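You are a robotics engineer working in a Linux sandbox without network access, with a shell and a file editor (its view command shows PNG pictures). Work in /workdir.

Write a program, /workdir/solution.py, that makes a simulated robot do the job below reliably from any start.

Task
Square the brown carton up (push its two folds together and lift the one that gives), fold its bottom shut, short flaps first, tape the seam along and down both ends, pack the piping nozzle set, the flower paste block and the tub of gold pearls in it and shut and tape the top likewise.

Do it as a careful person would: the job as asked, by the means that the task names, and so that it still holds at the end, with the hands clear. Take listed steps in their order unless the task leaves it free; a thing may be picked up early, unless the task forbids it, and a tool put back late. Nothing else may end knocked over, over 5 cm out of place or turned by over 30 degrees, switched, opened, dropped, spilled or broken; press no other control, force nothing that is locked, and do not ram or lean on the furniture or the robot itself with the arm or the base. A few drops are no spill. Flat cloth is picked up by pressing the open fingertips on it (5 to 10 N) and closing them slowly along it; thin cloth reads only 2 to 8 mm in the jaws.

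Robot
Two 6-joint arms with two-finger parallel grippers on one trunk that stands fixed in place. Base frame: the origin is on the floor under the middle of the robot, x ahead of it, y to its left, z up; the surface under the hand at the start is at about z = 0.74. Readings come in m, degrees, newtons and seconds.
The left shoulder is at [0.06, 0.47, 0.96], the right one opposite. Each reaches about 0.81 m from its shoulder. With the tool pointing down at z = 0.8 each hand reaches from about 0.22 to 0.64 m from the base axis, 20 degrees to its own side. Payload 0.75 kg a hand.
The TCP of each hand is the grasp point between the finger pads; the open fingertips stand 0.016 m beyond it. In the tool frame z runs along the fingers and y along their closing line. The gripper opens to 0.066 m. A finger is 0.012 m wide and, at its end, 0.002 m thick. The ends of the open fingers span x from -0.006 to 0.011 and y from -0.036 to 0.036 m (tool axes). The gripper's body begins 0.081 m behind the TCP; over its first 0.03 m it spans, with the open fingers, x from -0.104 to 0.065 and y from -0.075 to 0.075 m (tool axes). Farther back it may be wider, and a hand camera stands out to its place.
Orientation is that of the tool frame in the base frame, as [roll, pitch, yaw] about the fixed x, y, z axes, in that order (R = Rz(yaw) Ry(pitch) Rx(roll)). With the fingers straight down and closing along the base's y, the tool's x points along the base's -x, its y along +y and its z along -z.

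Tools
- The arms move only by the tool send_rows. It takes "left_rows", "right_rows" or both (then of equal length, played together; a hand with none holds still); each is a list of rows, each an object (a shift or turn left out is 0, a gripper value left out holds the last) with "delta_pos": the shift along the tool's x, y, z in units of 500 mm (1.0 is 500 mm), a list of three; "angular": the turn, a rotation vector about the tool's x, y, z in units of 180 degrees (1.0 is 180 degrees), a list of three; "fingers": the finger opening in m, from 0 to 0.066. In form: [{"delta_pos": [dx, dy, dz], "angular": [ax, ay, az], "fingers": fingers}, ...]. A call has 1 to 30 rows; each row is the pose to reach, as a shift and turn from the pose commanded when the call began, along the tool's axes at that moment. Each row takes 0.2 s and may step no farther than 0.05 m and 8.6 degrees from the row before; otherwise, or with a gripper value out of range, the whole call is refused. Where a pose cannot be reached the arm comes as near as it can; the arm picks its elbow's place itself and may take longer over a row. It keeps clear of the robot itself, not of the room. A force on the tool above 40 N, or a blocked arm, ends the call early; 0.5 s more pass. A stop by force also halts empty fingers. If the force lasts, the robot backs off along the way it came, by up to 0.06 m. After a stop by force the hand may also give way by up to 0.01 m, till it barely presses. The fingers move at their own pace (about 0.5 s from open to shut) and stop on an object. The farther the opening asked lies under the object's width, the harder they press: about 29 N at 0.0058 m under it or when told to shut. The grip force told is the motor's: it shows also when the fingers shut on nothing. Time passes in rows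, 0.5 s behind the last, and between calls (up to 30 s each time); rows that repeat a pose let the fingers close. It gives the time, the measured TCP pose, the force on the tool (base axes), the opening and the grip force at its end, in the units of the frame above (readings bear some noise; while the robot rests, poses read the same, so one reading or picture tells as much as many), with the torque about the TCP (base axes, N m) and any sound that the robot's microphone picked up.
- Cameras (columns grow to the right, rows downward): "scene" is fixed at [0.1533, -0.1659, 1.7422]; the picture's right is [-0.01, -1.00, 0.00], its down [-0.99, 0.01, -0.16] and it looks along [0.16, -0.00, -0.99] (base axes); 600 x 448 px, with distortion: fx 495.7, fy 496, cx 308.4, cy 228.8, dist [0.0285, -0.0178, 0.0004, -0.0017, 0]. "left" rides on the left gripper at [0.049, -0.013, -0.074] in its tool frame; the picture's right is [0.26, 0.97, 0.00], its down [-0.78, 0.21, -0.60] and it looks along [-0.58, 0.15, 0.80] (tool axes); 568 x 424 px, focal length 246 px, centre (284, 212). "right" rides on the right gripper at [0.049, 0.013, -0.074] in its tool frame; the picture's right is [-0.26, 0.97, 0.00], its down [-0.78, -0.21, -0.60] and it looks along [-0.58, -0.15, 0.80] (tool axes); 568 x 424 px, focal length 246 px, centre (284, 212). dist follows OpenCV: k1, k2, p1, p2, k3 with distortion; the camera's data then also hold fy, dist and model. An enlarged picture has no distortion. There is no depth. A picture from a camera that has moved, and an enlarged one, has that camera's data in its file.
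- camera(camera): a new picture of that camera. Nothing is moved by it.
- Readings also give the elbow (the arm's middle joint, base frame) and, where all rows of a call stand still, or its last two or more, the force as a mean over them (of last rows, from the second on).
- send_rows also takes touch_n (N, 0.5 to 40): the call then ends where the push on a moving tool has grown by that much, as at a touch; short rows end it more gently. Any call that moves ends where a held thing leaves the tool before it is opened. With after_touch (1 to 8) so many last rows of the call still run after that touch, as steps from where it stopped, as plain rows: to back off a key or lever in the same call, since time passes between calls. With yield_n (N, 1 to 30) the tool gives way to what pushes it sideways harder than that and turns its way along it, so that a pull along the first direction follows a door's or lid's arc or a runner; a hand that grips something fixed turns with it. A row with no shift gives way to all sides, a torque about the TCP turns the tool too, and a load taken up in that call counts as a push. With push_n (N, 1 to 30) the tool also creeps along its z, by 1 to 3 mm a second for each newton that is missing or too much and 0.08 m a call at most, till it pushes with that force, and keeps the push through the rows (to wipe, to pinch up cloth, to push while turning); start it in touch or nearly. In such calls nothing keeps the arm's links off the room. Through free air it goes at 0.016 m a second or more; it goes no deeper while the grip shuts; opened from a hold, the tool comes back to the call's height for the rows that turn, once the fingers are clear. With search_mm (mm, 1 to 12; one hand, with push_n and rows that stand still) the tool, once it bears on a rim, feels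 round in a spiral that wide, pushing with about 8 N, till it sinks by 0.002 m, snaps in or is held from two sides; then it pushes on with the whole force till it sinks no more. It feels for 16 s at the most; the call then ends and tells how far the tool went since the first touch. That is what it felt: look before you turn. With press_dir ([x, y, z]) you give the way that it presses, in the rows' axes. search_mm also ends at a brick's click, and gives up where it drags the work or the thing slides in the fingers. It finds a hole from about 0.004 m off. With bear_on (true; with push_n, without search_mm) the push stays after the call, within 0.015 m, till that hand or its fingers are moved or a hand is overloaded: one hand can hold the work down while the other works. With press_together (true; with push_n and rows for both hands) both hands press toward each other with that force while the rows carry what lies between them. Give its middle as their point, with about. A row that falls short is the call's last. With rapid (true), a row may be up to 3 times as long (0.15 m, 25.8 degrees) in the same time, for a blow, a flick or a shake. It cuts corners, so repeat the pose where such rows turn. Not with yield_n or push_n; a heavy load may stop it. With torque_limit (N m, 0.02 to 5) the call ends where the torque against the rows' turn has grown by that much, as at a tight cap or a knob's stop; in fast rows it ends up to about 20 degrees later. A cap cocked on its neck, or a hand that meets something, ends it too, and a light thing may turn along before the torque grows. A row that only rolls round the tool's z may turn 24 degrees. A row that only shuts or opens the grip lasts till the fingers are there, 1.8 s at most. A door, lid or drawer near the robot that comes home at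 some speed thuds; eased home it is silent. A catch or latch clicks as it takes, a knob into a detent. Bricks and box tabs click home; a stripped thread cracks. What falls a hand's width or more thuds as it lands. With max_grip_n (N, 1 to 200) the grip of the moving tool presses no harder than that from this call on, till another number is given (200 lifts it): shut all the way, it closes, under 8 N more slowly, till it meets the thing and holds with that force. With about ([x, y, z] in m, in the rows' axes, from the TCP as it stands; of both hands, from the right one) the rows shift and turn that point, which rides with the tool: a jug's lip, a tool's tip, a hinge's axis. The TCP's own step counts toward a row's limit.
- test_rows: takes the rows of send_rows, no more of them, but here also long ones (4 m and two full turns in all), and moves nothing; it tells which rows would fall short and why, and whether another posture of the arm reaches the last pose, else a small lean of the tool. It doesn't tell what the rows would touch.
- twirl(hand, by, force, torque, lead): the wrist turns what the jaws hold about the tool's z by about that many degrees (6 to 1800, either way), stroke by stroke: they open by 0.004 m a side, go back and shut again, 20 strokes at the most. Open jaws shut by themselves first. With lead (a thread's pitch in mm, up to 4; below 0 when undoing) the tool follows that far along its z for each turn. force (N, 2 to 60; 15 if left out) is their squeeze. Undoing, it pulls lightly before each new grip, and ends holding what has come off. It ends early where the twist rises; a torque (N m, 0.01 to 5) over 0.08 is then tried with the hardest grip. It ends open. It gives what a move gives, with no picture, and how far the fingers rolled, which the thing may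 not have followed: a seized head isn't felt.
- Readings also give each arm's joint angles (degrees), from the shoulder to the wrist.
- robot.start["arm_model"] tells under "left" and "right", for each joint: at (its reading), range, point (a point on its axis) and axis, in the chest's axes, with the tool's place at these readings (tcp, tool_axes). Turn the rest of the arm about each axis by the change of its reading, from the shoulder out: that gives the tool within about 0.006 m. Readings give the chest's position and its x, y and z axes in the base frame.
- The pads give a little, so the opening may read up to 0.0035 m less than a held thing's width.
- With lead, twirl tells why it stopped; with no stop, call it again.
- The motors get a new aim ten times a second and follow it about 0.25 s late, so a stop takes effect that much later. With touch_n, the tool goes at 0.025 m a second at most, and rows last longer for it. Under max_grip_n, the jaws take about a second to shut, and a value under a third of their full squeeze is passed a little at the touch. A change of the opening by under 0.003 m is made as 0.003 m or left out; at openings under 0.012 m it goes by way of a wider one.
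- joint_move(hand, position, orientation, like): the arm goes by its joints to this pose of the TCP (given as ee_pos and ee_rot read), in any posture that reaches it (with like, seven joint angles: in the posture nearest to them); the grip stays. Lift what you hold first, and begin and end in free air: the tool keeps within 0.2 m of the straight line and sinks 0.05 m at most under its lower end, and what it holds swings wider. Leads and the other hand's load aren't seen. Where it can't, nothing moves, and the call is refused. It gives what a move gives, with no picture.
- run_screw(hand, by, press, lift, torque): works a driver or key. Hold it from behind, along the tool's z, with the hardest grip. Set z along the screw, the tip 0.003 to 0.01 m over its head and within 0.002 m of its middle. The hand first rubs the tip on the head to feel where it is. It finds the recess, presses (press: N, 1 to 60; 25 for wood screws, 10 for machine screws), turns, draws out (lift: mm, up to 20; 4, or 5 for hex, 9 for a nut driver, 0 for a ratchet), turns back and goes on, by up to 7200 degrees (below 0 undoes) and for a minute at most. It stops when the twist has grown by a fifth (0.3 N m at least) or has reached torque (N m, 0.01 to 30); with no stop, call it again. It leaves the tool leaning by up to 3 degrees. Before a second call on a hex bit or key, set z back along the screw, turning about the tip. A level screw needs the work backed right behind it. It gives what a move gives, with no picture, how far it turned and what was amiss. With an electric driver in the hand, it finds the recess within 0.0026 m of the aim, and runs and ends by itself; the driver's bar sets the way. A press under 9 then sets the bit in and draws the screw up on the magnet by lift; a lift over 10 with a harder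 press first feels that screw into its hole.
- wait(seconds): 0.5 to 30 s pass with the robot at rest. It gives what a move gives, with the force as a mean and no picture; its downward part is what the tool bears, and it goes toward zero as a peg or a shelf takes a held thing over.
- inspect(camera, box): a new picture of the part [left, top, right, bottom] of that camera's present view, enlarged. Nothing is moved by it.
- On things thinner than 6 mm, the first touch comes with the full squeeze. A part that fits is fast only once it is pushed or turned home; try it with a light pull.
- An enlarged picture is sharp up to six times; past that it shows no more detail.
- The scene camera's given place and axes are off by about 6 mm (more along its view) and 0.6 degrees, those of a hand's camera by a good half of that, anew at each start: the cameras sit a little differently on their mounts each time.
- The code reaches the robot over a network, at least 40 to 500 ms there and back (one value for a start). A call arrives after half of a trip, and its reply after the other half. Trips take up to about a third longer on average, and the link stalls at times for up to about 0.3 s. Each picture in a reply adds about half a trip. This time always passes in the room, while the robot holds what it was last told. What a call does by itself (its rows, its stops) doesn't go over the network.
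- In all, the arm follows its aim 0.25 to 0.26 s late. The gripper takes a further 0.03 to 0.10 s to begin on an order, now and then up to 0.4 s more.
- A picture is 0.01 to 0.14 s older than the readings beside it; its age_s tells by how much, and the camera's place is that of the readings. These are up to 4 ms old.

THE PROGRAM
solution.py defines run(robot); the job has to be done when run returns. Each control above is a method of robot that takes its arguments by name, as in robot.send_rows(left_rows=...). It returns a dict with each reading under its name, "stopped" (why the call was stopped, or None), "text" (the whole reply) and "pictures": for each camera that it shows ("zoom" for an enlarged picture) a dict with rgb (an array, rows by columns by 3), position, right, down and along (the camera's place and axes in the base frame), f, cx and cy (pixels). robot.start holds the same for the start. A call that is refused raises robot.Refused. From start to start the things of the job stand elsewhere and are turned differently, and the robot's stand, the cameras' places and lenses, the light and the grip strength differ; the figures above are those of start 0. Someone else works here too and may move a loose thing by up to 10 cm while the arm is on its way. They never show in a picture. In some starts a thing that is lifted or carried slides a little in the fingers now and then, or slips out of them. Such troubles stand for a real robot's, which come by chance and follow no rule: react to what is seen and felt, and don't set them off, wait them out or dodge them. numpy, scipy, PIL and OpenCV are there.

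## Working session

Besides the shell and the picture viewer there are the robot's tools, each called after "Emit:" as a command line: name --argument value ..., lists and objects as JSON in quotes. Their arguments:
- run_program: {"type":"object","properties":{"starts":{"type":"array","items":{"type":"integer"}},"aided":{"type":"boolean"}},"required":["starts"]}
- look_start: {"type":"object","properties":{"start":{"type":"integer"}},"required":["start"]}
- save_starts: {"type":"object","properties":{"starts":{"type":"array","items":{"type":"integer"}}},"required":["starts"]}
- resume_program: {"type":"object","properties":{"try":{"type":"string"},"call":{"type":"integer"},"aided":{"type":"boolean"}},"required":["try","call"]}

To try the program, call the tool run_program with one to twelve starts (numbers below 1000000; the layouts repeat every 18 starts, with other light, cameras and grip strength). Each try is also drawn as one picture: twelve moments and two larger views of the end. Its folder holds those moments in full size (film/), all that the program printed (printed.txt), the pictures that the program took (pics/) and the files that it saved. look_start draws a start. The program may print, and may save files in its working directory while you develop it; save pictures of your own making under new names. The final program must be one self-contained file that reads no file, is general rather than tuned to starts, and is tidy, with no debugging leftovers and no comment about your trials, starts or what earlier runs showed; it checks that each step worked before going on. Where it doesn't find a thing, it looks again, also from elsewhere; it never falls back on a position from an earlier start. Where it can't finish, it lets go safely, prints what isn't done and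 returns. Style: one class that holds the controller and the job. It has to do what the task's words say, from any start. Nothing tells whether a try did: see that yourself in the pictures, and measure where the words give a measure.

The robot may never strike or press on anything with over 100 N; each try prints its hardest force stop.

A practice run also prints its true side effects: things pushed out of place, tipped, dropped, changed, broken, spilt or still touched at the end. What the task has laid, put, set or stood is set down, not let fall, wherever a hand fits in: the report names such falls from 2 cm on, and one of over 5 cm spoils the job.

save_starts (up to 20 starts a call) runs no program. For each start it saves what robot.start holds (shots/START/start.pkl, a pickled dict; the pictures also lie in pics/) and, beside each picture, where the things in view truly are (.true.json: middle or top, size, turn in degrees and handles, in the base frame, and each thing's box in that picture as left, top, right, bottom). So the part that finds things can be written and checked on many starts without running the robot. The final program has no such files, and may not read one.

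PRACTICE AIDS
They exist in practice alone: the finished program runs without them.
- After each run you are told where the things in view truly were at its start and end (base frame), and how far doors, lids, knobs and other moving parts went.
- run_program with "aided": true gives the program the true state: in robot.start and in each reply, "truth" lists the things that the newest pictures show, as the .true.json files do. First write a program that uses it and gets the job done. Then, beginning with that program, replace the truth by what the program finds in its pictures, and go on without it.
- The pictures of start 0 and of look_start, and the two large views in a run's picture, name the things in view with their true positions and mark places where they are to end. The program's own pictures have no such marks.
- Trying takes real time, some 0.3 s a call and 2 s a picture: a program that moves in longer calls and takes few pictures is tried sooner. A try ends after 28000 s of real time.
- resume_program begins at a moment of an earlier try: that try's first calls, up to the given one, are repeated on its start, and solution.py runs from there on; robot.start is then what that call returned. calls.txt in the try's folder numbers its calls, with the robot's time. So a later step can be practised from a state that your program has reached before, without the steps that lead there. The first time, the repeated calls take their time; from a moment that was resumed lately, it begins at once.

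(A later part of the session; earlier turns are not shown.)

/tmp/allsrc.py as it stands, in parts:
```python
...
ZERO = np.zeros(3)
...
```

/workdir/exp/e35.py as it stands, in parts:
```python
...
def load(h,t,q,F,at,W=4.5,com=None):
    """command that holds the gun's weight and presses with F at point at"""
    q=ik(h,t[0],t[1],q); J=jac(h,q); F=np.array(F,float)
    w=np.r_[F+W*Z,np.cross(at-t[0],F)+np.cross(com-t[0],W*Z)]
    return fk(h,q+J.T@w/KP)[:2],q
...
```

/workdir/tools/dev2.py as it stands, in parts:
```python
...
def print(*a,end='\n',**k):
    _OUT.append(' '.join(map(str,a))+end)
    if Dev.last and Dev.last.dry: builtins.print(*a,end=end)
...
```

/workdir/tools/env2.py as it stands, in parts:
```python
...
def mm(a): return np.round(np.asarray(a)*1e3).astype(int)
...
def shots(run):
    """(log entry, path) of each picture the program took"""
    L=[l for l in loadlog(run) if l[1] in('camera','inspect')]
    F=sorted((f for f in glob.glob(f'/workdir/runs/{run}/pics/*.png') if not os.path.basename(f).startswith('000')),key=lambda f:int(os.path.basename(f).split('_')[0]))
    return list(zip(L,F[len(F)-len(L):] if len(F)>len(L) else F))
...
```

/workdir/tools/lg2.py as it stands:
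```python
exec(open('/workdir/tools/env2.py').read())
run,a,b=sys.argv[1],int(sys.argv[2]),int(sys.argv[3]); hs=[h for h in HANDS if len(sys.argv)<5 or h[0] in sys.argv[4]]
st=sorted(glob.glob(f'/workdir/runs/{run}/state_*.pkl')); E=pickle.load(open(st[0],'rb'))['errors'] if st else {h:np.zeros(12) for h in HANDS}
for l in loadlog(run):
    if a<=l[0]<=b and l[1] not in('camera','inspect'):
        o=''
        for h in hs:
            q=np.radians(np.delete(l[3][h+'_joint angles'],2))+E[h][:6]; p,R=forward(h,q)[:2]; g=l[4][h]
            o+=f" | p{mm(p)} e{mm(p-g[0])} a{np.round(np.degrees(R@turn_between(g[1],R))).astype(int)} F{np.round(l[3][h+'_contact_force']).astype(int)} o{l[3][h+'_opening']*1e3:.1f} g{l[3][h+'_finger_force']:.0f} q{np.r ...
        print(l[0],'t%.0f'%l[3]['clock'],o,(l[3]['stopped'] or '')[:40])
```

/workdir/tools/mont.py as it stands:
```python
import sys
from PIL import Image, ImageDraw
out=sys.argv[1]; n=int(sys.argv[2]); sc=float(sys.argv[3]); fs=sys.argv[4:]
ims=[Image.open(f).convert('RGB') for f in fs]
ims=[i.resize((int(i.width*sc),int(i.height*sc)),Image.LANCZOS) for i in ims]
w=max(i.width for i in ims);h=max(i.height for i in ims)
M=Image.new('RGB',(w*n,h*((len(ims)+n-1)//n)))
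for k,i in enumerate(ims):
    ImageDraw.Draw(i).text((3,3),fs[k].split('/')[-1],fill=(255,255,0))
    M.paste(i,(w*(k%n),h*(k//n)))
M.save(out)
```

Emit:
save_starts --starts '[100,101,102,103,104,105,106,107,108,109,110,111,112,113,114,115,116,117,118,119]'

```text
shots/100: start.pkl, pics/000_scene.true.json, pics/000_right.true.json, pics/000_left.true.json
shots/101: start.pkl, pics/000_scene.true.json, pics/000_right.true.json, pics/000_left.true.json
shots/102: start.pkl, pics/000_scene.true.json, pics/000_right.true.json, pics/000_left.true.json
shots/103: start.pkl, pics/000_scene.true.json, pics/000_right.true.json, pics/000_left.true.json
shots/104: start.pkl, pics/000_scene.true.json, pics/000_right.true.json, pics/000_left.true.json
shots/105: start.pkl, pics/000_scene.true.json, pics/000_right.true.json, pics/000_left.true.json
shots/106: start.pkl, pics/000_scene.true.json, pics/000_right.true.json, pics/000_left.true.json
shots/107: start.pkl, pics/000_scene.true.json, pics/000_right.true.json, pics/000_left.true.json
shots/108: start.pkl, pics/000_scene.true.json, pics/000_right.true.json, pics/000_left.true.json
shots/109: start.pkl, pics/000_scene.true.json, pics/000_right.true.json, pics/000_left.true.json
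shots/110: start.pkl, pics/000_scene.true.json, pics/000_right.true.json, pics/000_left.true.json
shots/111: start.pkl, pics/000_scene.true.json, pics/000_right.true.json, pics/000_left.true.json
shots/112: start.pkl, pics/000_scene.true.json, pics/000_right.true.json, pics/000_left.true.json
shots/113: start.pkl, pics/000_scene.true.json, pics/000_right.true.json, pics/000_left.true.json
shots/114: start.pkl, pics/000_scene.true.json, pics/000_right.true.json, pics/000_left.true.json
shots/115: start.pkl, pics/000_scene.true.json, pics/000_right.true.json, pics/000_left.true.json
shots/116: start.pkl, pics/000_scene.true.json, pics/000_right.true.json, pics/000_left.true.json
shots/117: start.pkl, pics/000_scene.true.json, pics/000_right.true.json, pics/000_left.true.json
shots/118: start.pkl, pics/000_scene.true.json, pics/000_right.true.json, pics/000_left.true.json
shots/119: start.pkl, pics/000_scene.true.json, pics/000_right.true.json, pics/000_left.true.json
```

Emit:
save_starts --starts '[120,121,122,123,124,125,126,127,128,129,130,131,132,133,134,135,136,137,138,139]'

```text
shots/120: start.pkl, pics/000_scene.true.json, pics/000_right.true.json, pics/000_left.true.json
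shots/121: start.pkl, pics/000_scene.true.json, pics/000_right.true.json, pics/000_left.true.json
shots/122: start.pkl, pics/000_scene.true.json, pics/000_right.true.json, pics/000_left.true.json
shots/123: start.pkl, pics/000_scene.true.json, pics/000_right.true.json, pics/000_left.true.json
shots/124: start.pkl, pics/000_scene.true.json, pics/000_right.true.json, pics/000_left.true.json
shots/125: start.pkl, pics/000_scene.true.json, pics/000_right.true.json, pics/000_left.true.json
shots/126: start.pkl, pics/000_scene.true.json, pics/000_right.true.json, pics/000_left.true.json
shots/127: start.pkl, pics/000_scene.true.json, pics/000_right.true.json, pics/000_left.true.json
shots/128: start.pkl, pics/000_scene.true.json, pics/000_right.true.json, pics/000_left.true.json
shots/129: start.pkl, pics/000_scene.true.json, pics/000_right.true.json, pics/000_left.true.json
shots/130: start.pkl, pics/000_scene.true.json, pics/000_right.true.json, pics/000_left.true.json
shots/131: start.pkl, pics/000_scene.true.json, pics/000_right.true.json, pics/000_left.true.json
shots/132: start.pkl, pics/000_scene.true.json, pics/000_right.true.json, pics/000_left.true.json
shots/133: start.pkl, pics/000_scene.true.json, pics/000_right.true.json, pics/000_left.true.json
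shots/134: start.pkl, pics/000_scene.true.json, pics/000_right.true.json, pics/000_left.true.json
shots/135: start.pkl, pics/000_scene.true.json, pics/000_right.true.json, pics/000_left.true.json
shots/136: start.pkl, pics/000_scene.true.json, pics/000_right.true.json, pics/000_left.true.json
shots/137: start.pkl, pics/000_scene.true.json, pics/000_right.true.json, pics/000_left.true.json
shots/138: start.pkl, pics/000_scene.true.json, pics/000_right.true.json, pics/000_left.true.json
shots/139: start.pkl, pics/000_scene.true.json, pics/000_right.true.json, pics/000_left.true.json
```

Emit:
save_starts --starts '[140,141,142,143,144,145,146,147,148,149,150,151,152,153,154,155,156,157,158,159]'

```text
shots/140: start.pkl, pics/000_scene.true.json, pics/000_right.true.json, pics/000_left.true.json
shots/141: start.pkl, pics/000_scene.true.json, pics/000_right.true.json, pics/000_left.true.json
shots/142: start.pkl, pics/000_scene.true.json, pics/000_right.true.json, pics/000_left.true.json
shots/143: start.pkl, pics/000_scene.true.json, pics/000_right.true.json, pics/000_left.true.json
shots/144: start.pkl, pics/000_scene.true.json, pics/000_right.true.json, pics/000_left.true.json
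shots/145: start.pkl, pics/000_scene.true.json, pics/000_right.true.json, pics/000_left.true.json
shots/146: start.pkl, pics/000_scene.true.json, pics/000_right.true.json, pics/000_left.true.json
shots/147: start.pkl, pics/000_scene.true.json, pics/000_right.true.json, pics/000_left.true.json
shots/148: start.pkl, pics/000_scene.true.json, pics/000_right.true.json, pics/000_left.true.json
shots/149: start.pkl, pics/000_scene.true.json, pics/000_right.true.json, pics/000_left.true.json
shots/150: start.pkl, pics/000_scene.true.json, pics/000_right.true.json, pics/000_left.true.json
shots/151: start.pkl, pics/000_scene.true.json, pics/000_right.true.json, pics/000_left.true.json
shots/152: start.pkl, pics/000_scene.true.json, pics/000_right.true.json, pics/000_left.true.json
shots/153: start.pkl, pics/000_scene.true.json, pics/000_right.true.json, pics/000_left.true.json
shots/154: start.pkl, pics/000_scene.true.json, pics/000_right.true.json, pics/000_left.true.json
shots/155: start.pkl, pics/000_scene.true.json, pics/000_right.true.json, pics/000_left.true.json
shots/156: start.pkl, pics/000_scene.true.json, pics/000_right.true.json, pics/000_left.true.json
shots/157: start.pkl, pics/000_scene.true.json, pics/000_right.true.json, pics/000_left.true.json
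shots/158: start.pkl, pics/000_scene.true.json, pics/000_right.true.json, pics/000_left.true.json
shots/159: start.pkl, pics/000_scene.true.json, pics/000_right.true.json, pics/000_left.true.json
```

Emit:
save_starts --starts '[160,161,162,163,164,165,166,167,168,169,170,171,172,173,174,175,176,177,178,179]'

```text
shots/160: start.pkl, pics/000_scene.true.json, pics/000_right.true.json, pics/000_left.true.json
shots/161: start.pkl, pics/000_scene.true.json, pics/000_right.true.json, pics/000_left.true.json
shots/162: start.pkl, pics/000_scene.true.json, pics/000_right.true.json, pics/000_left.true.json
shots/163: start.pkl, pics/000_scene.true.json, pics/000_right.true.json, pics/000_left.true.json
shots/164: start.pkl, pics/000_scene.true.json, pics/000_right.true.json, pics/000_left.true.json
shots/165: start.pkl, pics/000_scene.true.json, pics/000_right.true.json, pics/000_left.true.json
shots/166: start.pkl, pics/000_scene.true.json, pics/000_right.true.json, pics/000_left.true.json
shots/167: start.pkl, pics/000_scene.true.json, pics/000_right.true.json, pics/000_left.true.json
shots/168: start.pkl, pics/000_scene.true.json, pics/000_right.true.json, pics/000_left.true.json
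shots/169: start.pkl, pics/000_scene.true.json, pics/000_right.true.json, pics/000_left.true.json
shots/170: start.pkl, pics/000_scene.true.json, pics/000_right.true.json, pics/000_left.true.json
shots/171: start.pkl, pics/000_scene.true.json, pics/000_right.true.json, pics/000_left.true.json
shots/172: start.pkl, pics/000_scene.true.json, pics/000_right.true.json, pics/000_left.true.json
shots/173: start.pkl, pics/000_scene.true.json, pics/000_right.true.json, pics/000_left.true.json
shots/174: start.pkl, pics/000_scene.true.json, pics/000_right.true.json, pics/000_left.true.json
shots/175: start.pkl, pics/000_scene.true.json, pics/000_right.true.json, pics/000_left.true.json
shots/176: start.pkl, pics/000_scene.true.json, pics/000_right.true.json, pics/000_left.true.json
shots/177: start.pkl, pics/000_scene.true.json, pics/000_right.true.json, pics/000_left.true.json
shots/178: start.pkl, pics/000_scene.true.json, pics/000_right.true.json, pics/000_left.true.json
shots/179: start.pkl, pics/000_scene.true.json, pics/000_right.true.json, pics/000_left.true.json
```

Emit:
save_starts --starts '[180,181,182,183,184,185,186,187,188,189,190,191,192,193,194,195,196,197,198,199]'

```text
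shots/180: start.pkl, pics/000_scene.true.json, pics/000_right.true.json, pics/000_left.true.json
shots/181: start.pkl, pics/000_scene.true.json, pics/000_right.true.json, pics/000_left.true.json
shots/182: start.pkl, pics/000_scene.true.json, pics/000_right.true.json, pics/000_left.true.json
shots/183: start.pkl, pics/000_scene.true.json, pics/000_right.true.json, pics/000_left.true.json
shots/184: start.pkl, pics/000_scene.true.json, pics/000_right.true.json, pics/000_left.true.json
shots/185: start.pkl, pics/000_scene.true.json, pics/000_right.true.json, pics/000_left.true.json
shots/186: start.pkl, pics/000_scene.true.json, pics/000_right.true.json, pics/000_left.true.json
shots/187: start.pkl, pics/000_scene.true.json, pics/000_right.true.json, pics/000_left.true.json
shots/188: start.pkl, pics/000_scene.true.json, pics/000_right.true.json, pics/000_left.true.json
shots/189: start.pkl, pics/000_scene.true.json, pics/000_right.true.json, pics/000_left.true.json
shots/190: start.pkl, pics/000_scene.true.json, pics/000_right.true.json, pics/000_left.true.json
shots/191: start.pkl, pics/000_scene.true.json, pics/000_right.true.json, pics/000_left.true.json
shots/192: start.pkl, pics/000_scene.true.json, pics/000_right.true.json, pics/000_left.true.json
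shots/193: start.pkl, pics/000_scene.true.json, pics/000_right.true.json, pics/000_left.true.json
shots/194: start.pkl, pics/000_scene.true.json, pics/000_right.true.json, pics/000_left.true.json
shots/195: start.pkl, pics/000_scene.true.json, pics/000_right.true.json, pics/000_left.true.json
shots/196: start.pkl, pics/000_scene.true.json, pics/000_right.true.json, pics/000_left.true.json
shots/197: start.pkl, pics/000_scene.true.json, pics/000_right.true.json, pics/000_left.true.json
shots/198: start.pkl, pics/000_scene.true.json, pics/000_right.true.json, pics/000_left.true.json
shots/199: start.pkl, pics/000_scene.true.json, pics/000_right.true.json, pics/000_left.true.json
```

```bash
cd /workdir; cat tools/env2.py; cat > tools/cams.py <<'E'
import pickle,glob,numpy as np
rows=[]
for d in glob.glob('/workdir/shots/*'):
    i=int(d.split('/')[-1]); s=pickle.load(open(d+'/start.pkl','rb')); c=s['pictures']['scene']
    p=np.array(c['position']); a=np.array(c['along']); t=p+a*(0.74-p[2])/a[2]
    d=p-np.array([.35,-.05,.8]); el=np.degrees(np.arctan2(d[2],np.hypot(*d[:2]))); az=np.degrees(np.arctan2(d[1],-d[0]))
    rows.append((round(el),i,i%18,round(az),np.round(p,2),np.round(t[:2],2),round(c['f']),round(c['f']/np.linalg.norm(p-t))))
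rows.sort(key=lambda r:r[:2])
for r in rows[:40]: print(*r)
print(np.percentile([r[0] for r in rows],[5,10,25,50,75]))
E
python3 tools/cams.py
```

```text
import glob,json,pickle,os,sys
open('/tmp/allsrc.py','w').write(''.join(open(_f).read() for _f in sorted(glob.glob('/workdir/src/[a-y]_*.py')))); exec(compile(open('/tmp/allsrc.py').read(),'/tmp/allsrc.py','exec'))
from PIL import Image
np.set_printoptions(precision=4,suppress=True,linewidth=220)
def mm(a): return np.round(np.asarray(a)*1e3).astype(int)
def loadpic(path):
    c=json.load(open(path.replace('.png','.json'))); c['rgb']=np.array(Image.open(path).convert('RGB')); return c
def loadview(path): return view_of(loadpic(path))
def loadlog(run): return pickle.load(open(f'/workdir/runs/{run}/log.pkl','rb'))
def truth_of(log):
    T={}
    for l in log:
        if l[1] in('camera','inspect'):
            for t in l[3] or []: T.setdefault(t['name'].replace('brown carton ',''),t)
    return T
def flat_world(c,yaw):
    u=heading(yaw+180); R=np.column_stack([u,Z,np.cross(u,Z)]); o=level(c)+(TABLE+CARD)*Z+R@(HALF_WIDTH*vec(-cosd(2),sind(2),0))
    return [b@R.T+o for b in carton_blocks(2)]
def draw(view,pix,col=(0,255,0),k=2,im=None):
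    im=cv2.resize(view.rgb,None,fx=k,fy=k,interpolation=cv2.INTER_CUBIC) if im is None else im
    for p in pix:
        if np.isfinite(p).all(): cv2.circle(im,tuple(np.round(((p+.5)*k-.5)*8).astype(int)),10,col,-1,cv2.LINE_AA,3)
    return im
def save(ims,ncol=2,path='/workdir/out/m.png'):
    h=max(i.shape[0] for i in ims); w=max(i.shape[1] for i in ims); o=np.zeros((h*((len(ims)+ncol-1)//ncol),w*ncol,3),np.uint8)
    for n,i in enumerate(ims): o[n//ncol*h:n//ncol*h+i.shape[0],n%ncol*w:n%ncol*w+i.shape[1]]=i
    Image.fromarray(o).save(path)
def shots(run):
    """(log entry, path) of each picture the program took"""
    L=[l for l in loadlog(run) if l[1] in('camera','inspect')]
    F=sorted((f for f in glob.glob(f'/workdir/runs/{run}/pics/*.png') if not os.path.basename(f).startswith('000')),key=lambda f:int(os.path.basename(f).split('_')[0]))
    return list(zip(L,F[len(F)-len(L):] if len(F)>len(L) else F))
def dview(d):
    v=true_view(loadview(d['file']),d['cam'],d['q'],d['E'][d['cam']])
    return blanked(v,[s for h in HANDS for s in arm_solids(h,d['arms'][h])]) if 'arms' in d else v
def data(): return pickle.load(open('/workdir/out/data.pkl','rb'))
def rect(v,c,ex,ey,hx,hy,res):
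    a,b=np.meshgrid(np.arange(-hx,hx,res)+res/2,np.arange(hy,-hy,-res)-res/2)
    return np.nan_to_num(sample(v.rgb.astype(np.float32),project(v,c+a[...,None]*ex+b[...,None]*ey))).astype(np.uint8)
19 138 12 46 [-0.24  0.57  1.1 ] [ 0.76 -0.52] 603 395
35 108 0 -79 [ 0.2  -0.83  1.35] [ 0.33 -0.02] 571 559
37 170 8 44 [-0.17  0.45  1.35] [ 0.48 -0.24] 603 534
38 101 11 -58 [-0.18 -0.92  1.61] [0.41 0.02] 603 428
40 150 6 -79 [ 0.22 -0.73  1.39] [ 0.48 -0.02] 546 546
45 117 9 -59 [-0.28 -1.11  2.05] [ 0.46 -0.15] 603 338
48 126 0 -75 [ 0.19 -0.68  1.53] [ 0.43 -0.17] 603 619
48 133 7 58 [-0.06  0.61  1.66] [ 0.54 -0.29] 603 425
49 100 10 60 [-0.21  0.91  2.08] [ 0.38 -0.07] 603 341
50 168 6 -94 [ 0.39 -0.65  1.53] [ 0.47 -0.03] 490 487
54 116 8 43 [-0.37  0.63  2.17] [ 0.42 -0.14] 603 334
55 2 2 51 [-0.22  0.67  2.12] [ 0.45 -0.19] 603 344
57 158 14 52 [-0.07  0.49  1.83] [ 0.35 -0.12] 603 457
59 179 17 34 [-0.05  0.22  1.6 ] [ 0.43 -0.23] 554 514
65 143 17 -63 [ 0.17 -0.41  1.67] [ 0.32 -0.09] 593 595
66 134 8 5 [-0.05 -0.02  1.7 ] [ 0.35 -0.1 ] 557 536
66 189 9 -63 [ 0.17 -0.41  1.71] [ 0.43 -0.2 ] 603 586
66 198 0 -40 [-0.07 -0.41  2.01] [ 0.39 -0.13] 603 436
67 5 5 51 [0.11 0.25 1.69] [ 0.31 -0.11] 509 491
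67 113 5 34 [0.03 0.17 1.69] [ 0.38 -0.08] 540 515
68 8 8 -39 [ 0.06 -0.29  1.73] [ 0.39 -0.15] 585 559
68 12 12 17 [-0.13  0.1   2.02] [ 0.4  -0.03] 603 433
68 149 5 40 [0.07 0.19 1.7 ] [ 0.35 -0.11] 513 492
69 17 17 -53 [ 0.15 -0.32  1.69] [ 0.36 -0.08] 603 600
69 123 15 36 [-0.02  0.22  2.  ] [0.5  0.02] 603 437
69 130 4 -25 [-0.06 -0.25  2.  ] [ 0.42 -0.04] 603 441
69 162 0 -54 [ 0.14 -0.34  1.71] [ 0.38 -0.15] 603 591
69 177 15 69 [0.23 0.26 1.69] [ 0.41 -0.02] 487 484
69 185 5 13 [0.01 0.03 1.71] [ 0.36 -0.02] 560 544
70 1 1 -19 [-0.08 -0.2   2.05] [ 0.41 -0.12] 603 429
70 111 3 -17 [-0.07 -0.18  2.  ] [ 0.44 -0.11] 603 444
70 144 0 -32 [ 0.07 -0.22  1.72] [ 0.33 -0.13] 568 558
70 153 9 -45 [ 0.11 -0.29  1.72] [ 0.41 -0.19] 603 583
70 181 1 -38 [-0.01 -0.33  2.06] [ 0.43 -0.13] 603 430
71 3 3 -14 [ 0.06 -0.12  1.67] [ 0.42 -0.12] 568 568
71 112 4 -34 [ 0.1  -0.22  1.68] [ 0.42 -0.06] 582 577
71 142 16 19 [-0.04  0.09  1.99] [ 0.45 -0.04] 603 448
71 152 8 -3 [ 0.03 -0.07  1.73] [ 0.31 -0.12] 567 550
72 109 1 -9 [-0.05 -0.11  2.07] [ 0.39 -0.1 ] 603 430
72 114 6 -70 [ 0.25 -0.32  1.69] [ 0.51 -0.13] 603 602
[47.55 56.4  70.   74.   76.  ]
```

```bash
cd /workdir; python3 tools/mont.py /tmp/m.png 4 0.75 $(for i in 138 108 170 101 150 117 126 133 100 168 116 158; do cp shots/$i/pics/000_scene.png /tmp/s$i.png; echo /tmp/s$i.png; done); cat src/b_vision.py src/b_w_calib.py
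```

```text
# ---------------------------------------------------------------- pictures

# A picture with its camera: place, axes (right, down, along as columns) and lens.
View = namedtuple("View", "rgb p R f centre dist")


def view_of(picture):
    return View(np.asarray(picture["rgb"]), vec(*picture["position"]),
                np.column_stack([picture[k] for k in ("right", "down", "along")]).astype(float),
                vec(picture["f"], picture.get("fy", picture["f"])), vec(picture["cx"], picture["cy"]),
                vec(*picture.get("dist", np.zeros(5))))


def project(view, points):
    """Pixels (column, row) of points in the base frame."""
    local = (np.asarray(points) - view.p) @ view.R
    depth = np.maximum(local[..., 2], 0.01)
    x, y = local[..., 0] / depth, local[..., 1] / depth
    k1, k2, p1, p2, k3 = view.dist
    r = np.minimum(x * x + y * y, 2.5)
    gain = 1 + r * (k1 + r * (k2 + r * k3))
    bent = np.stack([x * gain + 2 * p1 * x * y + p2 * (r + 2 * x * x), y * gain + p1 * (r + 2 * y * y) + 2 * p2 * x * y], -1)
    return bent * view.f + view.centre - 0.5


def sample(image, pixels):
    """Image values at pixels (n, m, 2); nan outside the picture."""
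    pixels = np.asarray(pixels, np.float32)
    return cv2.remap(image, pixels[..., 0], pixels[..., 1], cv2.INTER_LINEAR,
                     borderMode=cv2.BORDER_CONSTANT, borderValue=(np.nan,) * 4)


def silhouette(view, solids, grow=1):
    """Mask of convex solids, each given by its corners."""
    mask = np.zeros((view.rgb.shape[0] * grow, view.rgb.shape[1] * grow), np.uint8)
    for corners in solids:
        pixels = np.clip((project(view, corners) + 0.5) * grow - 0.5, -9000, 9000)
        cv2.fillConvexPoly(mask, cv2.convexHull(np.round(pixels * 8).astype(np.int32)), 1, shift=3)
    return mask


def blanked(view, solids):
    """The view with these solids painted black."""
    return view._replace(rgb=view.rgb * (1 - silhouette(view, solids))[..., None])


def past_base(view):
    """The view with the robot's base painted black."""
    rows, columns = np.indices(view.rgb.shape[:2])
    rays = np.dstack([(np.dstack([columns, rows]) - view.centre) / view.f, np.ones_like(rows)]) @ view.R.T
    dx, dz = BASE_EDGE + 0.005 - view.p[::2]
    return view._replace(rgb=view.rgb * (rays[..., 0] * dz < rays[..., 2] * dx)[..., None])


CUBE = np.array([[i, j, k] for i in (0, 1) for j in (0, 1) for k in (0, 1)], float)
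CUBE_EDGES = [(i, j) for i in range(8) for j in range(i) if np.abs(CUBE[i] - CUBE[j]).sum() == 1]


def block(corner, a, b, c):
    """The eight corners of a block with these three edges."""
    return corner + CUBE @ np.array([a, b, c])


def arm_solids(hand, q):
    """Hulls round the gripper, the wrist and the two links of an arm."""
    p, R, points, _ = forward(hand, q)
    ball = (CUBE - 0.5) * 0.085
    return [p + (BODY * vec(1.08, 1.08, 1)) @ R.T] + [np.vstack([a + ball, b + ball]) for a, b in (
        (p - 0.12 * R[:, 2], points[3]), (points[3], points[2]), (points[2], points[1]))]


def outline(view, blocks, spacing=0.008):
    """Points on the blocks' joint outline: each as weights of the corners, and the outward normal in the picture."""
    corners = np.vstack(blocks)
    weights, ends = [], []
    for n, solid in enumerate(blocks):
        for i, j in CUBE_EDGES:
            count = int(np.linalg.norm(solid[i] - solid[j]) / spacing)
            for t in (np.arange(count) + 0.5) / max(count, 1):
                row = np.zeros(len(corners))
                row[[8 * n + i, 8 * n + j]] = 1 - t, t
                weights.append(row)
                ends.append(unit(solid[j] - solid[i]))
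    weights = np.array(weights)
    points = weights @ corners
    pixels = project(view, points)
    along = project(view, points + 0.001 * np.array(ends)) - pixels
    normals = along[:, ::-1] * [1, -1] / (np.linalg.norm(along, axis=1, keepdims=True) + 1e-9)
    mask = silhouette(view, blocks, 3).astype(np.float32)
    reach = np.array([-4, -0.8, 0.8, 4])[None, :, None]
    inside = sample(mask, (pixels[:, None] + reach * normals[:, None] + 0.5) * 3 - 0.5)
    outward = inside[:, :2].mean(1) - inside[:, 2:].mean(1)
    keep = np.abs(np.nan_to_num(outward)) > 0.85
    return weights[keep], normals[keep] * np.sign(outward[keep])[:, None]


def tints(view):
    """Lightness, warmth (red against blue) and greenness of each pixel."""
    rgb = cv2.GaussianBlur(view.rgb.astype(np.float32), (0, 0), 0.7) + 3
    return rgb.mean(2), np.log(rgb[..., 0] / rgb[..., 2]), np.log(rgb[..., 1] ** 2 / (rgb[..., 0] * rgb[..., 2]))


def card_map(view, expected):
    """+1 where the picture shows brown card, -1 where it shows the grey table, 0 for anything else, nan if blanked."""
    light, warm, green = tints(view)
    light = light / np.percentile(light, 75)
    near = cv2.dilate(expected, np.ones((81, 81), np.uint8)) > 0
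    grey = np.percentile(warm[(light > 0.35) & near], 15) if ((light > 0.35) & near).any() else 0
    seed = (expected > 0) & (light > 0.1) & (warm > grey + 0.15)
    if seed.sum() < 50:
        return np.zeros_like(light)
    card = min(np.median(warm[seed]), grey + 0.5)
    score = np.clip((warm - (card + grey) / 2) / (0.35 * (card - grey)), -1, 1)
    gaudy = (light > 0.45) & ((warm > card + 1.3 * (card - grey)) | (np.abs(green - np.median(green[near])) > 0.3))
    score[gaudy | ((light < 0.3) & (score < 1))] = 0
    return np.where(view.rgb.any(2), score, np.nan).astype(np.float32)


def find_edges(score, pixels, normals, reach, window=4):
    """How far along each normal the card really ends; nan where no clear edge is seen."""
    steps = np.arange(-reach - window, reach + window + 0.25, 0.5)
    profile = np.nan_to_num(sample(score, pixels[:, None] + steps[None, :, None] * normals[:, None]))
    total = np.c_[np.zeros(len(profile)), np.cumsum(profile, 1)]
    n = 2 * window
    inner, outer = (total[:, n:-n] - total[:, :-2 * n]) / n, (total[:, 2 * n:] - total[:, n:-n]) / n
    places = steps[n - 1:-n] + 0.25
    best = np.argmax(inner - outer - 0.2 * np.abs(places) / reach, 1)
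    rows = np.arange(len(best))
    a, b = inner[rows, best], outer[rows, best]
    return np.where((a > 0.5) & (b < -0.4), places[best] + (a + b) * window / 2 * 0.5, np.nan)


def fit_outline(view, shape, guess, spread, reaches, slack=1.5):
    """Fits the parameters of shape(parameters), a list of blocks, to the edge of the card in the picture.
    Returns them, the matched edge points, and the share of the outline that was confirmed, where the picture tells."""
    x = np.array(guess, float)
    score = card_map(view, silhouette(view, shape(x)))
    for reach in reaches:
        blocks = shape(x)
        weights, normals = outline(view, blocks)
        pixels = project(view, weights @ np.vstack(blocks))
        off = find_edges(score, pixels, normals, reach) if len(pixels) else np.zeros(0)
        found = np.isfinite(off)
        if found.sum() < 12:
            return x, None, 0.0
        match = weights[found], pixels[found] + off[found, None] * normals[found], normals[found]
        x = least_squares(lambda x: np.r_[edge_errors(view, shape(x), match), (x - guess) / spread], x,
                          loss="soft_l1", f_scale=max(0.4, reach / 8), x_scale=spread, max_nfev=12).x
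    telling = found | (np.abs(sample(score, pixels[:, None] + vec(-5, 5)[:, None] * normals[:, None])) > 0.6).all(1)
    return x, match, np.sum(np.abs(edge_errors(view, shape(x), match)) < slack) / max(40, telling.sum())


def edge_errors(view, blocks, match):
    weights, targets, normals = match
    return ((project(view, weights @ np.vstack(blocks)) - targets) * normals).sum(1)


GRID = 0.004
GROUND = np.stack(np.meshgrid(np.arange(0.06, 0.98, GRID), np.arange(-0.84, 0.66, GRID), [0.0], indexing="ij"), -1)[:, :, 0]


def from_above(view, image, height):
    """An image laid out on the level at this height: rows along x, columns along y; nan where unseen."""
    points = GROUND + height * Z
    ahead = (points - view.p) @ view.R[:, 2] > 0.03
    return np.where(ahead, sample(image, project(view, points)), np.nan)


def colours(view):
    """Lightness, warmth and greenness of each pixel, against those of the grey table."""
    light, warm, green = tints(view)
    light = light / np.percentile(light, 75)
    lit = light > 0.35
    plain = lit & (np.hypot(warm - np.percentile(warm[lit], 35), green - np.median(green[lit])) < 0.12)
    return light, np.where(light > 0.04, warm - np.median(warm[plain]), 0), np.where(light > 0.04, green - np.median(green[plain]), 0)


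def best_rectangle(view, height, length, width, turns):
    """Where a brown rectangle of this size lies on that level: its middle and the direction of its length."""
    score = np.nan_to_num(from_above(view, card_score(view), height))
    offsets = np.stack(np.meshgrid(*[np.arange(-62, 63) * GRID] * 2, [0.0], indexing="ij"), -1)[:, :, 0]
    results = []
    for turn in turns:
        beyond = np.maximum(np.abs(offsets @ heading(turn)) - length / 2, np.abs(offsets @ heading(turn + 90)) - width / 2)
        template = np.where(beyond < 0, 1, np.where(beyond < 0.02, -1, 0)).astype(np.float32)
        response = cv2.filter2D(score.astype(np.float32), -1, template, borderType=cv2.BORDER_CONSTANT)
        results.append((response.max(), turn, GROUND[np.unravel_index(response.argmax(), response.shape)]))
    _, turn, middle = max(results, key=lambda r: r[0])
    return middle, turn


def card_score(view):
    """+1 for brown card, -1 for other lit things, 0 for dark ones."""
    light, warm, green = colours(view)
    card = np.where(light > 0.4, (warm > 0.17) & (warm < 0.95) & (np.abs(green) < 0.2), warm > 0.25)
    return np.where(card | (light > 0.3), 2.0 * card - 1, 0).astype(np.float32)


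def rough_place(view, shape, guess, turns, within=0.13):
    """Shifts and turns shape(x, y, bearing, ...) till its silhouette covers the card in the picture best."""
    small = view._replace(rgb=view.rgb[::4, ::4], f=view.f / 4, centre=view.centre / 4)
    score = cv2.resize(card_score(view), small.rgb.shape[1::-1], interpolation=cv2.INTER_AREA)
    middle = np.vstack(shape(guess)).mean(0)
    gain = (project(small, middle + 0.01 * np.array([X, Y])) - project(small, middle)).T / 0.01
    reach = int(within * np.abs(gain).max())
    padded, results = np.pad(score, reach), []
    for turn in turns:
        x = np.r_[guess[:2], guess[2] + turn, guess[3:]]
        mask = silhouette(small, shape(x))
        response = cv2.matchTemplate(padded, 2.0 * mask.astype(np.float32) - cv2.dilate(mask, np.ones((9, 9), np.uint8)), cv2.TM_CCORR)
        row, column = np.unravel_index(response.argmax(), response.shape)
        x[:2] += np.linalg.solve(gain, vec(column, row) - reach)
        results.append((response.max(), x))
    return max(results, key=lambda r: r[0])[1]


def fit_carton(view, guess):
    """The standing carton that fits the picture best, and the share of its outline that was confirmed."""
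    def carton(x):
        return Carton(vec(x[0], x[1], guess.centre[2]), heading(x[2]), tuple(x[4:]), x[3])

    def shape(x):
        return carton(x).blocks()

    start = rough_place(view, shape, np.r_[guess.centre[:2], bearing(guess.u), guess.shear, guess.flaps], range(-24, 25, 6))
    x, _, share = fit_outline(view, shape, start, vec(0.02, 0.02, 5, 2, 1, 1, 1, 1), (20, 10, 5, 3), 2.5)
    return carton(x)._replace(flaps=guess.flaps), share


def tape_contrast(view, points, across):
    """For each point on the seam's line, how much redder it is there than on the card to either side."""
    def redness(offsets):
        return np.median(sample(red, project(view, points[:, None] + np.multiply.outer(offsets, across))), 1)

    _, warm, green = tints(view)
    red = (0.65 * warm - 0.5 * green).astype(np.float32)
    return np.min([redness(np.linspace(-0.012, 0.012, 9)) - redness(side * np.linspace(0.04, 0.06, 7)) for side in (-1, 1)], 0)

# ---------------------------------------------------------------- calibration

JOINT_SPREAD = np.radians([1.0, 0.6, 0.6, 2.5, 2.5, 3.5])
MOUNT_SPREAD = vec(0.0025, 0.0025, 0.0025, 0.004, 0.004, 0.004)
SCENE_SPREAD = vec(0.005, 0.005, 0.010, 0.007, 0.007, 0.007)

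# Views for the calibration: which way the tool tilts, by how much, and its roll.
SURVEY = [(-30, 65, 150), (-90, 25, -30), (60, 45, 150), (30, 25, -30)]


def true_view(view, camera, q, errors):
    """A view with its camera where it truly is; q: the joint readings of the arm that carries it."""
    if camera == "scene":
        return view._replace(p=view.p + errors[:3], R=Rotation.from_rotvec(errors[3:]).as_matrix() @ view.R)
    (p0, R0), (p, R) = forward(camera, q)[:2], forward(camera, q + errors[:6])[:2]
    return view._replace(p=p + R @ (R0.T @ (view.p - p0) + errors[6:9]),
                         R=R @ Rotation.from_rotvec(errors[9:]).as_matrix() @ R0.T @ view.R)


def rough_offsets(shots, flat):
    """The joint offsets of one arm with which the flat carton covers the card in all its pictures best."""
    u, v = heading(flat[2]), heading(flat[2] - 90)
    corners = [vec(*flat[:2], TABLE + 0.007) + along * u + across * v
               for along, across in ((0.105, 0.126), (-0.255, 0.126), (-0.255, -0.126), (0.105, -0.126))]
    rim = np.vstack([line(corners[k], corners[k - 1], 14) for k in range(4)])
    scores = [card_score(view) for view, _, _ in shots]

    def agreement(x, coarseness):
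        total = -0.01 * np.square(x / JOINT_SPREAD).sum(1)
        for (view, hand, q), score in zip(shots, scores):
            _, _, points, joint_axes = forward(hand, q)
            turns, places = Rotation.from_rotvec(x @ joint_axes).as_matrix(), view.p + x @ np.cross(joint_axes, view.p - points)
            for gap in np.array([-1, -0.3, 0.3, 1]) * 0.025 * coarseness:
                seen = (rim[:, 0] + gap * rim[:, 1] - places[:, None]) @ turns + view.p
                total = total - np.sign(gap) * np.nan_to_num(sample(score, project(view, seen))).mean(1)
        return total

    return climb(agreement, np.zeros(6), 1.5 * JOINT_SPREAD, 16)[0]


def solve_errors(shots, flat):
    """Finds the offsets of the joints and cameras from pictures (view, camera, joints) of the flat carton.
    Returns them, the carton's place, and whether they are likely and agree with the pictures."""
    spread = np.r_[0.02, 0.02, 3, SCENE_SPREAD, JOINT_SPREAD, MOUNT_SPREAD, JOINT_SPREAD, MOUNT_SPREAD]
    guess = np.r_[flat[:3], np.zeros(30)]
    parts = {"scene": slice(3, 9), "left": slice(9, 21), "right": slice(21, 33)}
    x = guess.copy()
    for h in HANDS:
        x[parts[h]][:6] = rough_offsets([shot for shot in shots if shot[1] == h], flat)

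    def errors_of(x, matches):
        blocks = flat_shape(x)
        return [edge_errors(true_view(*shot, x[parts[shot[1]]]), blocks, m[1]) if m[2] > 0.2 else np.zeros(0)
                for shot, m in zip(shots, matches)]

    def misfit(x, matches, tolerance):
        errors = np.concatenate(errors_of(x, matches))
        return np.r_[0.4 * np.sign(errors) * tolerance * np.sqrt(np.log1p(np.square(errors / tolerance))), (x - guess) / spread]

    for slack, reaches, tolerance in ((0.3, (15, 5, 2), 3.0), (0.2, (8, 4, 2), 1.25), (0.05, (3, 2), 1.25)):
        matches, blocks = [], flat_shape(x)
        for shot in shots:
            view = past_base(true_view(*shot, x[parts[shot[1]]]))
            matches.append(fit_outline(
                view, lambda d: [(b - view.p) @ Rotation.from_rotvec(d[3:]).as_matrix() + view.p + d[:3] for b in blocks],
                np.zeros(6), slack * vec(0.02, 0.02, 0.02, 0.1, 0.1, 0.1), reaches))
        x = least_squares(misfit, x, args=(matches, tolerance), x_scale=spread, max_nfev=25).x
    shares = [m[2] * np.mean(np.abs(e) < 1.5) if len(e) else 0.0 for m, e in zip(matches, errors_of(x, matches))]
    agreed = all(sum(share > 0.3 for shot, share in zip(shots, shares) if shot[1] == h) >= 3 for h in HANDS)
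    return {camera: x[part] for camera, part in parts.items()}, x[:3], agreed and np.abs((x - guess) / spread).max() < 5
```

View /tmp/m.png

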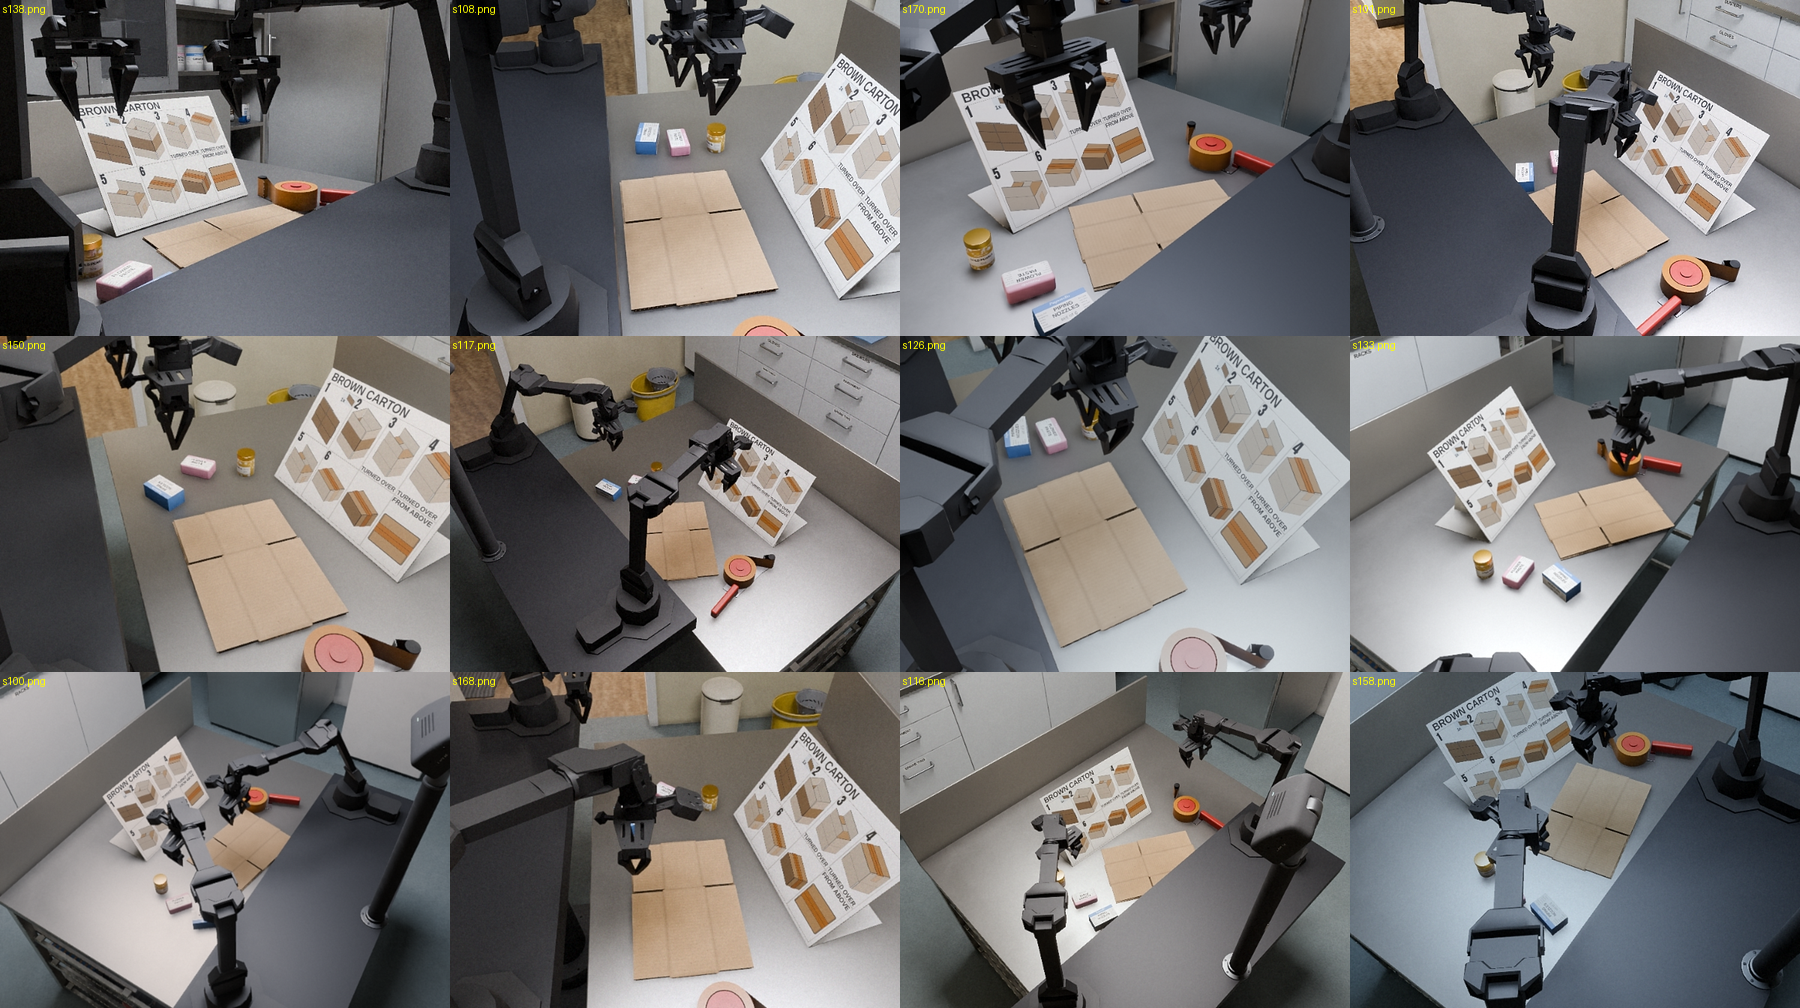

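```bash
cd /workdir
grep -n "" runs/062_start1/out.txt | sed -n 14,32p | cut -c1-300; ls runs/062_start1/pics | grep png | sed -n 20,40p | tr '\n' ' '
```

```text
14:88 felt 8 7 96 conf [0 0 0] 0.99 1.00
15:102 felt 8 13 -0.1/9.2 -1.6/10.8 0.2/6.8 0.8/8.2 0.3/9.6 1.1/7.9 1.1/9.1 113 13 sh 34.2 t 0 y -92.0 c [337 -36 742]  d 15 Le[-3 -4  4] Re[2 2 1]
16:123 tube [ 276. -396.  162.    2.] err [-68.   4.  89. -84.] s0.00
17:square_up: the carton does not stay open
18:132 tube [ 276. -396.  162.    2.] err [-68.   4.  89. -84.] s0.78
19:  STOP 133 row 12 (right hand): the force on the tool passed its limit
20:square_up: stopped in row 12 (right hand): the force on the tool passed its limit at 48 N (the readings are from after the stop)
21:tie l tie r 144 tube [ 398. -384.   -3.    2.] err [ 73. -24. -90. -87.] s0.82
22:146 conf [ -7 140   3] 0.00 0.65
23:square_up: the carton has been moved
24:square_up: the flat carton is not seen
25:162 tube [ 330. -246.    4.   90.] err [ 22.  42. -90. -13.] s0.46
26:MARK 1tube 162 t298
27:165 conf [-4  0 -1] 0.46 0.44
28:square_up: the flap is not in the jaws
29:FAIL Setback('the flap is not in the jaws') ['stand_up:1412', 'check_pinch:1449', 'check_grip:1009', 'expect:2098', 'expect:1006']
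041_scene.png 042_zoom.png 043_scene.png 044_zoom.png 048_left.png 062_left.png 077_left.png 092_right.png 100_zoom.png 101_scene.png 102_zoom.png 104_zoom.png 115_scene.png 116_zoom.png 119_zoom.png 138_scene.png 147_zoom.png 148_scene.png 149_zoom.png 156_zoom.png 157_scene.png 
```

```bash
cd /workdir; P=runs/062_start1/pics; python3 tools/mont.py /tmp/m.png 4 0.7 $P/104_zoom.png $P/115_scene.png runs/062_start1/film/09_241s.png $P/116_zoom.png; ls $P | grep png | tr '\n' ' '; python3 -W ignore - <<'E'
exec(open('/workdir/tools/env2.py').read())
for l,f in shots('062_start1'):
    if 100<l[0]<135:
        print(l[0],f[-14:],[(t['name'][-10:],mm(t.get('centre',ZERO)),t.get('yaw'),t.get('tilt'),t.get('now')) for t in l[3] if t['name'] in('brown carton','brown carton left wall','brown carton back wall')])
E
for r in 2 5 14 18; do python3 -W ignore tools/lg2.py 062_start$r 100 135 r | awk '$0~/o6[0-9]/' | cut -c1-75 | sed -n 8,22p | tail -9; echo; done
```

```text
000_left.png 000_right.png 000_scene.png 003_scene.png 004_zoom.png 007_left.png 011_left.png 014_left.png 017_left.png 022_right.png 026_right.png 029_right.png 032_right.png 035_zoom.png 036_scene.png 037_scene.png 038_zoom.png 039_scene.png 040_zoom.png 041_scene.png 042_zoom.png 043_scene.png 044_zoom.png 048_left.png 062_left.png 077_left.png 092_right.png 100_zoom.png 101_scene.png 102_zoom.png 104_zoom.png 115_scene.png 116_zoom.png 119_zoom.png 138_scene.png 147_zoom.png 148_scene.png 149_zoom.png 156_zoom.png 157_scene.png 158_zoom.png 169_zoom.png 170_scene.png 171_zoom.png 173_zoom.png 181_zoom.png 182_scene.png 183_zoom.png 190_zoom.png 194_zoom.png 113 /138_scene.png [('own carton', array([337, -36, 742]), -92.0, 0, None), (' left wall', array([338,   8, 788]), None, None, 34.2), (' back wall', array([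 333, -161,  830]), None, None, 145.8)]
121 s/147_zoom.png [('own carton', array([ 344, -400,  778]), -107.0, 16, None), (' back wall', array([ 301, -394,  925]), None, None, 93.5), (' left wall', array([ 353, -295,  849]), None, None, 86.5)]
122 /148_scene.png [('own carton', array([ 344, -400,  778]), -107.0, 16, None), (' back wall', array([ 301, -394,  925]), None, None, 93.5), (' left wall', array([ 353, -295,  849]), None, None, 86.5)]
123 s/149_zoom.png [('own carton', array([ 344, -400,  778]), -107.0, 16, None), (' back wall', array([ 301, -394,  925]), None, None, 93.5), (' left wall', array([ 353, -295,  849]), None, None, 86.5)]
130 s/156_zoom.png [('own carton', array([ 344, -400,  778]), -107.0, 17, None), (' back wall', array([ 300, -394,  925]), None, None, 93.5), (' left wall', array([ 353, -295,  850]), None, None, 86.5)]
131 /157_scene.png [('own carton', array([ 344, -400,  778]), -107.0, 17, None), (' back wall', array([ 300, -394,  925]), None, None, 93.5), (' left wall', array([ 353, -295,  850]), None, None, 86.5)]
132 s/158_zoom.png [('own carton', array([ 344, -400,  778]), -107.0, 17, None), (' back wall', array([ 300, -394,  925]), None, None, 93.5), (' left wall', array([ 353, -295,  850]), None, None, 86.5)]
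121 t248  | p[ 331 -262  772] e[ 0 -3 -1] a[0 0 0] F[-5 -3  2] o65.7 g1 q[ 
122 t250  | p[ 331 -255  772] e[ 0 -1  0] a[0 0 0] F[-4 -4  1] o65.7 g0 q[ 
123 t251  | p[ 332 -252  771] e[ 0 -3 -2] a[0 0 0] F[-5 -4  2] o65.9 g0 q[ 
124 t252  | p[ 331 -252  771] e[ 0  2 -2] a[0 0 0] F[ 4 -2 -6] o66.0 g1 q[ 
125 t256  | p[ 335 -228  852] e[4 0 2] a[ 1 -1  0] F[ 1 -8 -2] o66.0 g1 q[ 
127 t260  | p[340 -79 911] e[10 -3  7] a[ 1 -1 -1] F[-2 -9  8] o66.0 g1 q[5
128 t262  | p[336 -75 899] e[ 5 -4 -1] a[ 0  0 -1] F[-4 -9  4] o66.0 g1 q[5
129 t265  | p[332 -71 898] e[ 2 -1 -2] a[0 0 0] F[-2 -5  2] o65.7 g0 q[52 2
130 t267  | p[339  -1 873] e[ 9 -3 14] a[ 1 -1 -1] F[ -8 -14  21] o66.0 g1 

115 t235  | p[326 -94 897] e[ 5 -7 -3] a[-1  0 -1] F[-3 -9  2] o66.1 g0 q[5
116 t238  | p[321 -89 897] e[ 0 -2 -3] a[0 0 0] F[-3 -5  1] o66.1 g0 q[52 2
117 t240  | p[328 -16 871] e[ 6 -2 11] a[ 1 -1 -1] F[ -6 -12  20] o66.1 g0 
118 t253  | p[329 -15 871] e[ 7 -1 12] a[ 1 -1 -1] F[-4 -8 19] o66.1 g0 q[5
119 t257  | p[ 320 -176  984] e[-1  1 -1] a[0 0 0] F[ 0  1 -3] o66.1 g0 q[ 
120 t261  | p[ 221 -620 1122] e[1 0 2] a[0 0 0] F[ 3 -3  2] o66.1 g0 q[-43 
122 t267  | p[ 220 -620 1122] e[0 0 2] a[0 0 0] F[ 2 -2  2] o66.1 g0 q[-43 
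124 t270  | p[ 220 -620 1122] e[0 0 2] a[0 0 0] F[ 2 -2  1] o66.1 g0 q[-43 
125 t272  | p[ 220 -620 1122] e[0 0 2] a[0 0 0] F[ 3 -2  1] o66.1 g0 q[-43 

113 t231  | p[ 344 -237  848] e[2 1 0] a[1 0 0] F[ 0 -6 -5] o65.9 g0 q[ 33 
115 t235  | p[345 -92 911] e[10 -6  9] a[ 1 -1 -2] F[ -6 -16  16] o65.9 g0 
116 t236  | p[346 -89 910] e[10 -8 10] a[ 0 -1 -1] F[ -6 -14  19] o65.9 g0 
117 t239  | p[342 -77 908] e[7 3 9] a[ 1 -1  0] F[ 1  0 12] o65.2 g0 q[51 2
118 t241  | p[336 -11 868] e[ 4 -3 10] a[ 0  0 -1] F[ -7 -14  20] o65.9 g0 
119 t254  | p[337  -9 869] e[ 5 -1 10] a[ 1  0 -1] F[-4 -8 19] o65.9 g0 q[5
120 t258  | p[ 339 -170  983] e[-1  0 -1] a[0 0 0] F[ 0  0 -4] o65.9 g0 q[4
121 t262  | p[ 220 -621 1120] e[ 0 -1  0] a[0 0 0] F[ 4 -3  3] o65.9 g0 q[-
123 t269  | p[ 220 -620 1120] e[0 0 0] a[0 0 0] F[ 3 -3  1] o65.9 g0 q[-43 

113 t231  | p[ 327 -257  773] e[-1  5  0] a[0 0 0] F[ 3  0 -1] o66.1 g0 q[ 
114 t235  | p[ 331 -234  851] e[3 2 0] a[ 1 -1  0] F[ 0 -6 -3] o66.1 g0 q[ 
116 t240  | p[340 -88 916] e[10 -5 12] a[ 1 -1 -2] F[ -7 -17  19] o66.1 g0 
117 t241  | p[341 -84 915] e[11 -6 15] a[ 1 -1 -2] F[ -8 -16  23] o66.1 g0 
118 t244  | p[337 -73 914] e[ 8  5 14] a[ 2 -2  0] F[ 2 -1 16] o65.0 g0 q[5
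119 t246  | p[338  -8 874] e[ 8 -2 16] a[ 1 -1 -1] F[ -8 -15  22] o66.1 g0 
120 t259  | p[338  -6 874] e[ 8 -1 16] a[ 1 -1 -1] F[-3 -8 23] o66.1 g0 q[5
121 t263  | p[ 328 -167  985] e[0 0 1] a[0 0 0] F[ 1  0 -3] o66.1 g0 q[ 44 
122 t268  | p[ 219 -619 1121] e[-1  1  1] a[0 0 0] F[ 4 -3  3] o66.1 g0 q[-
```

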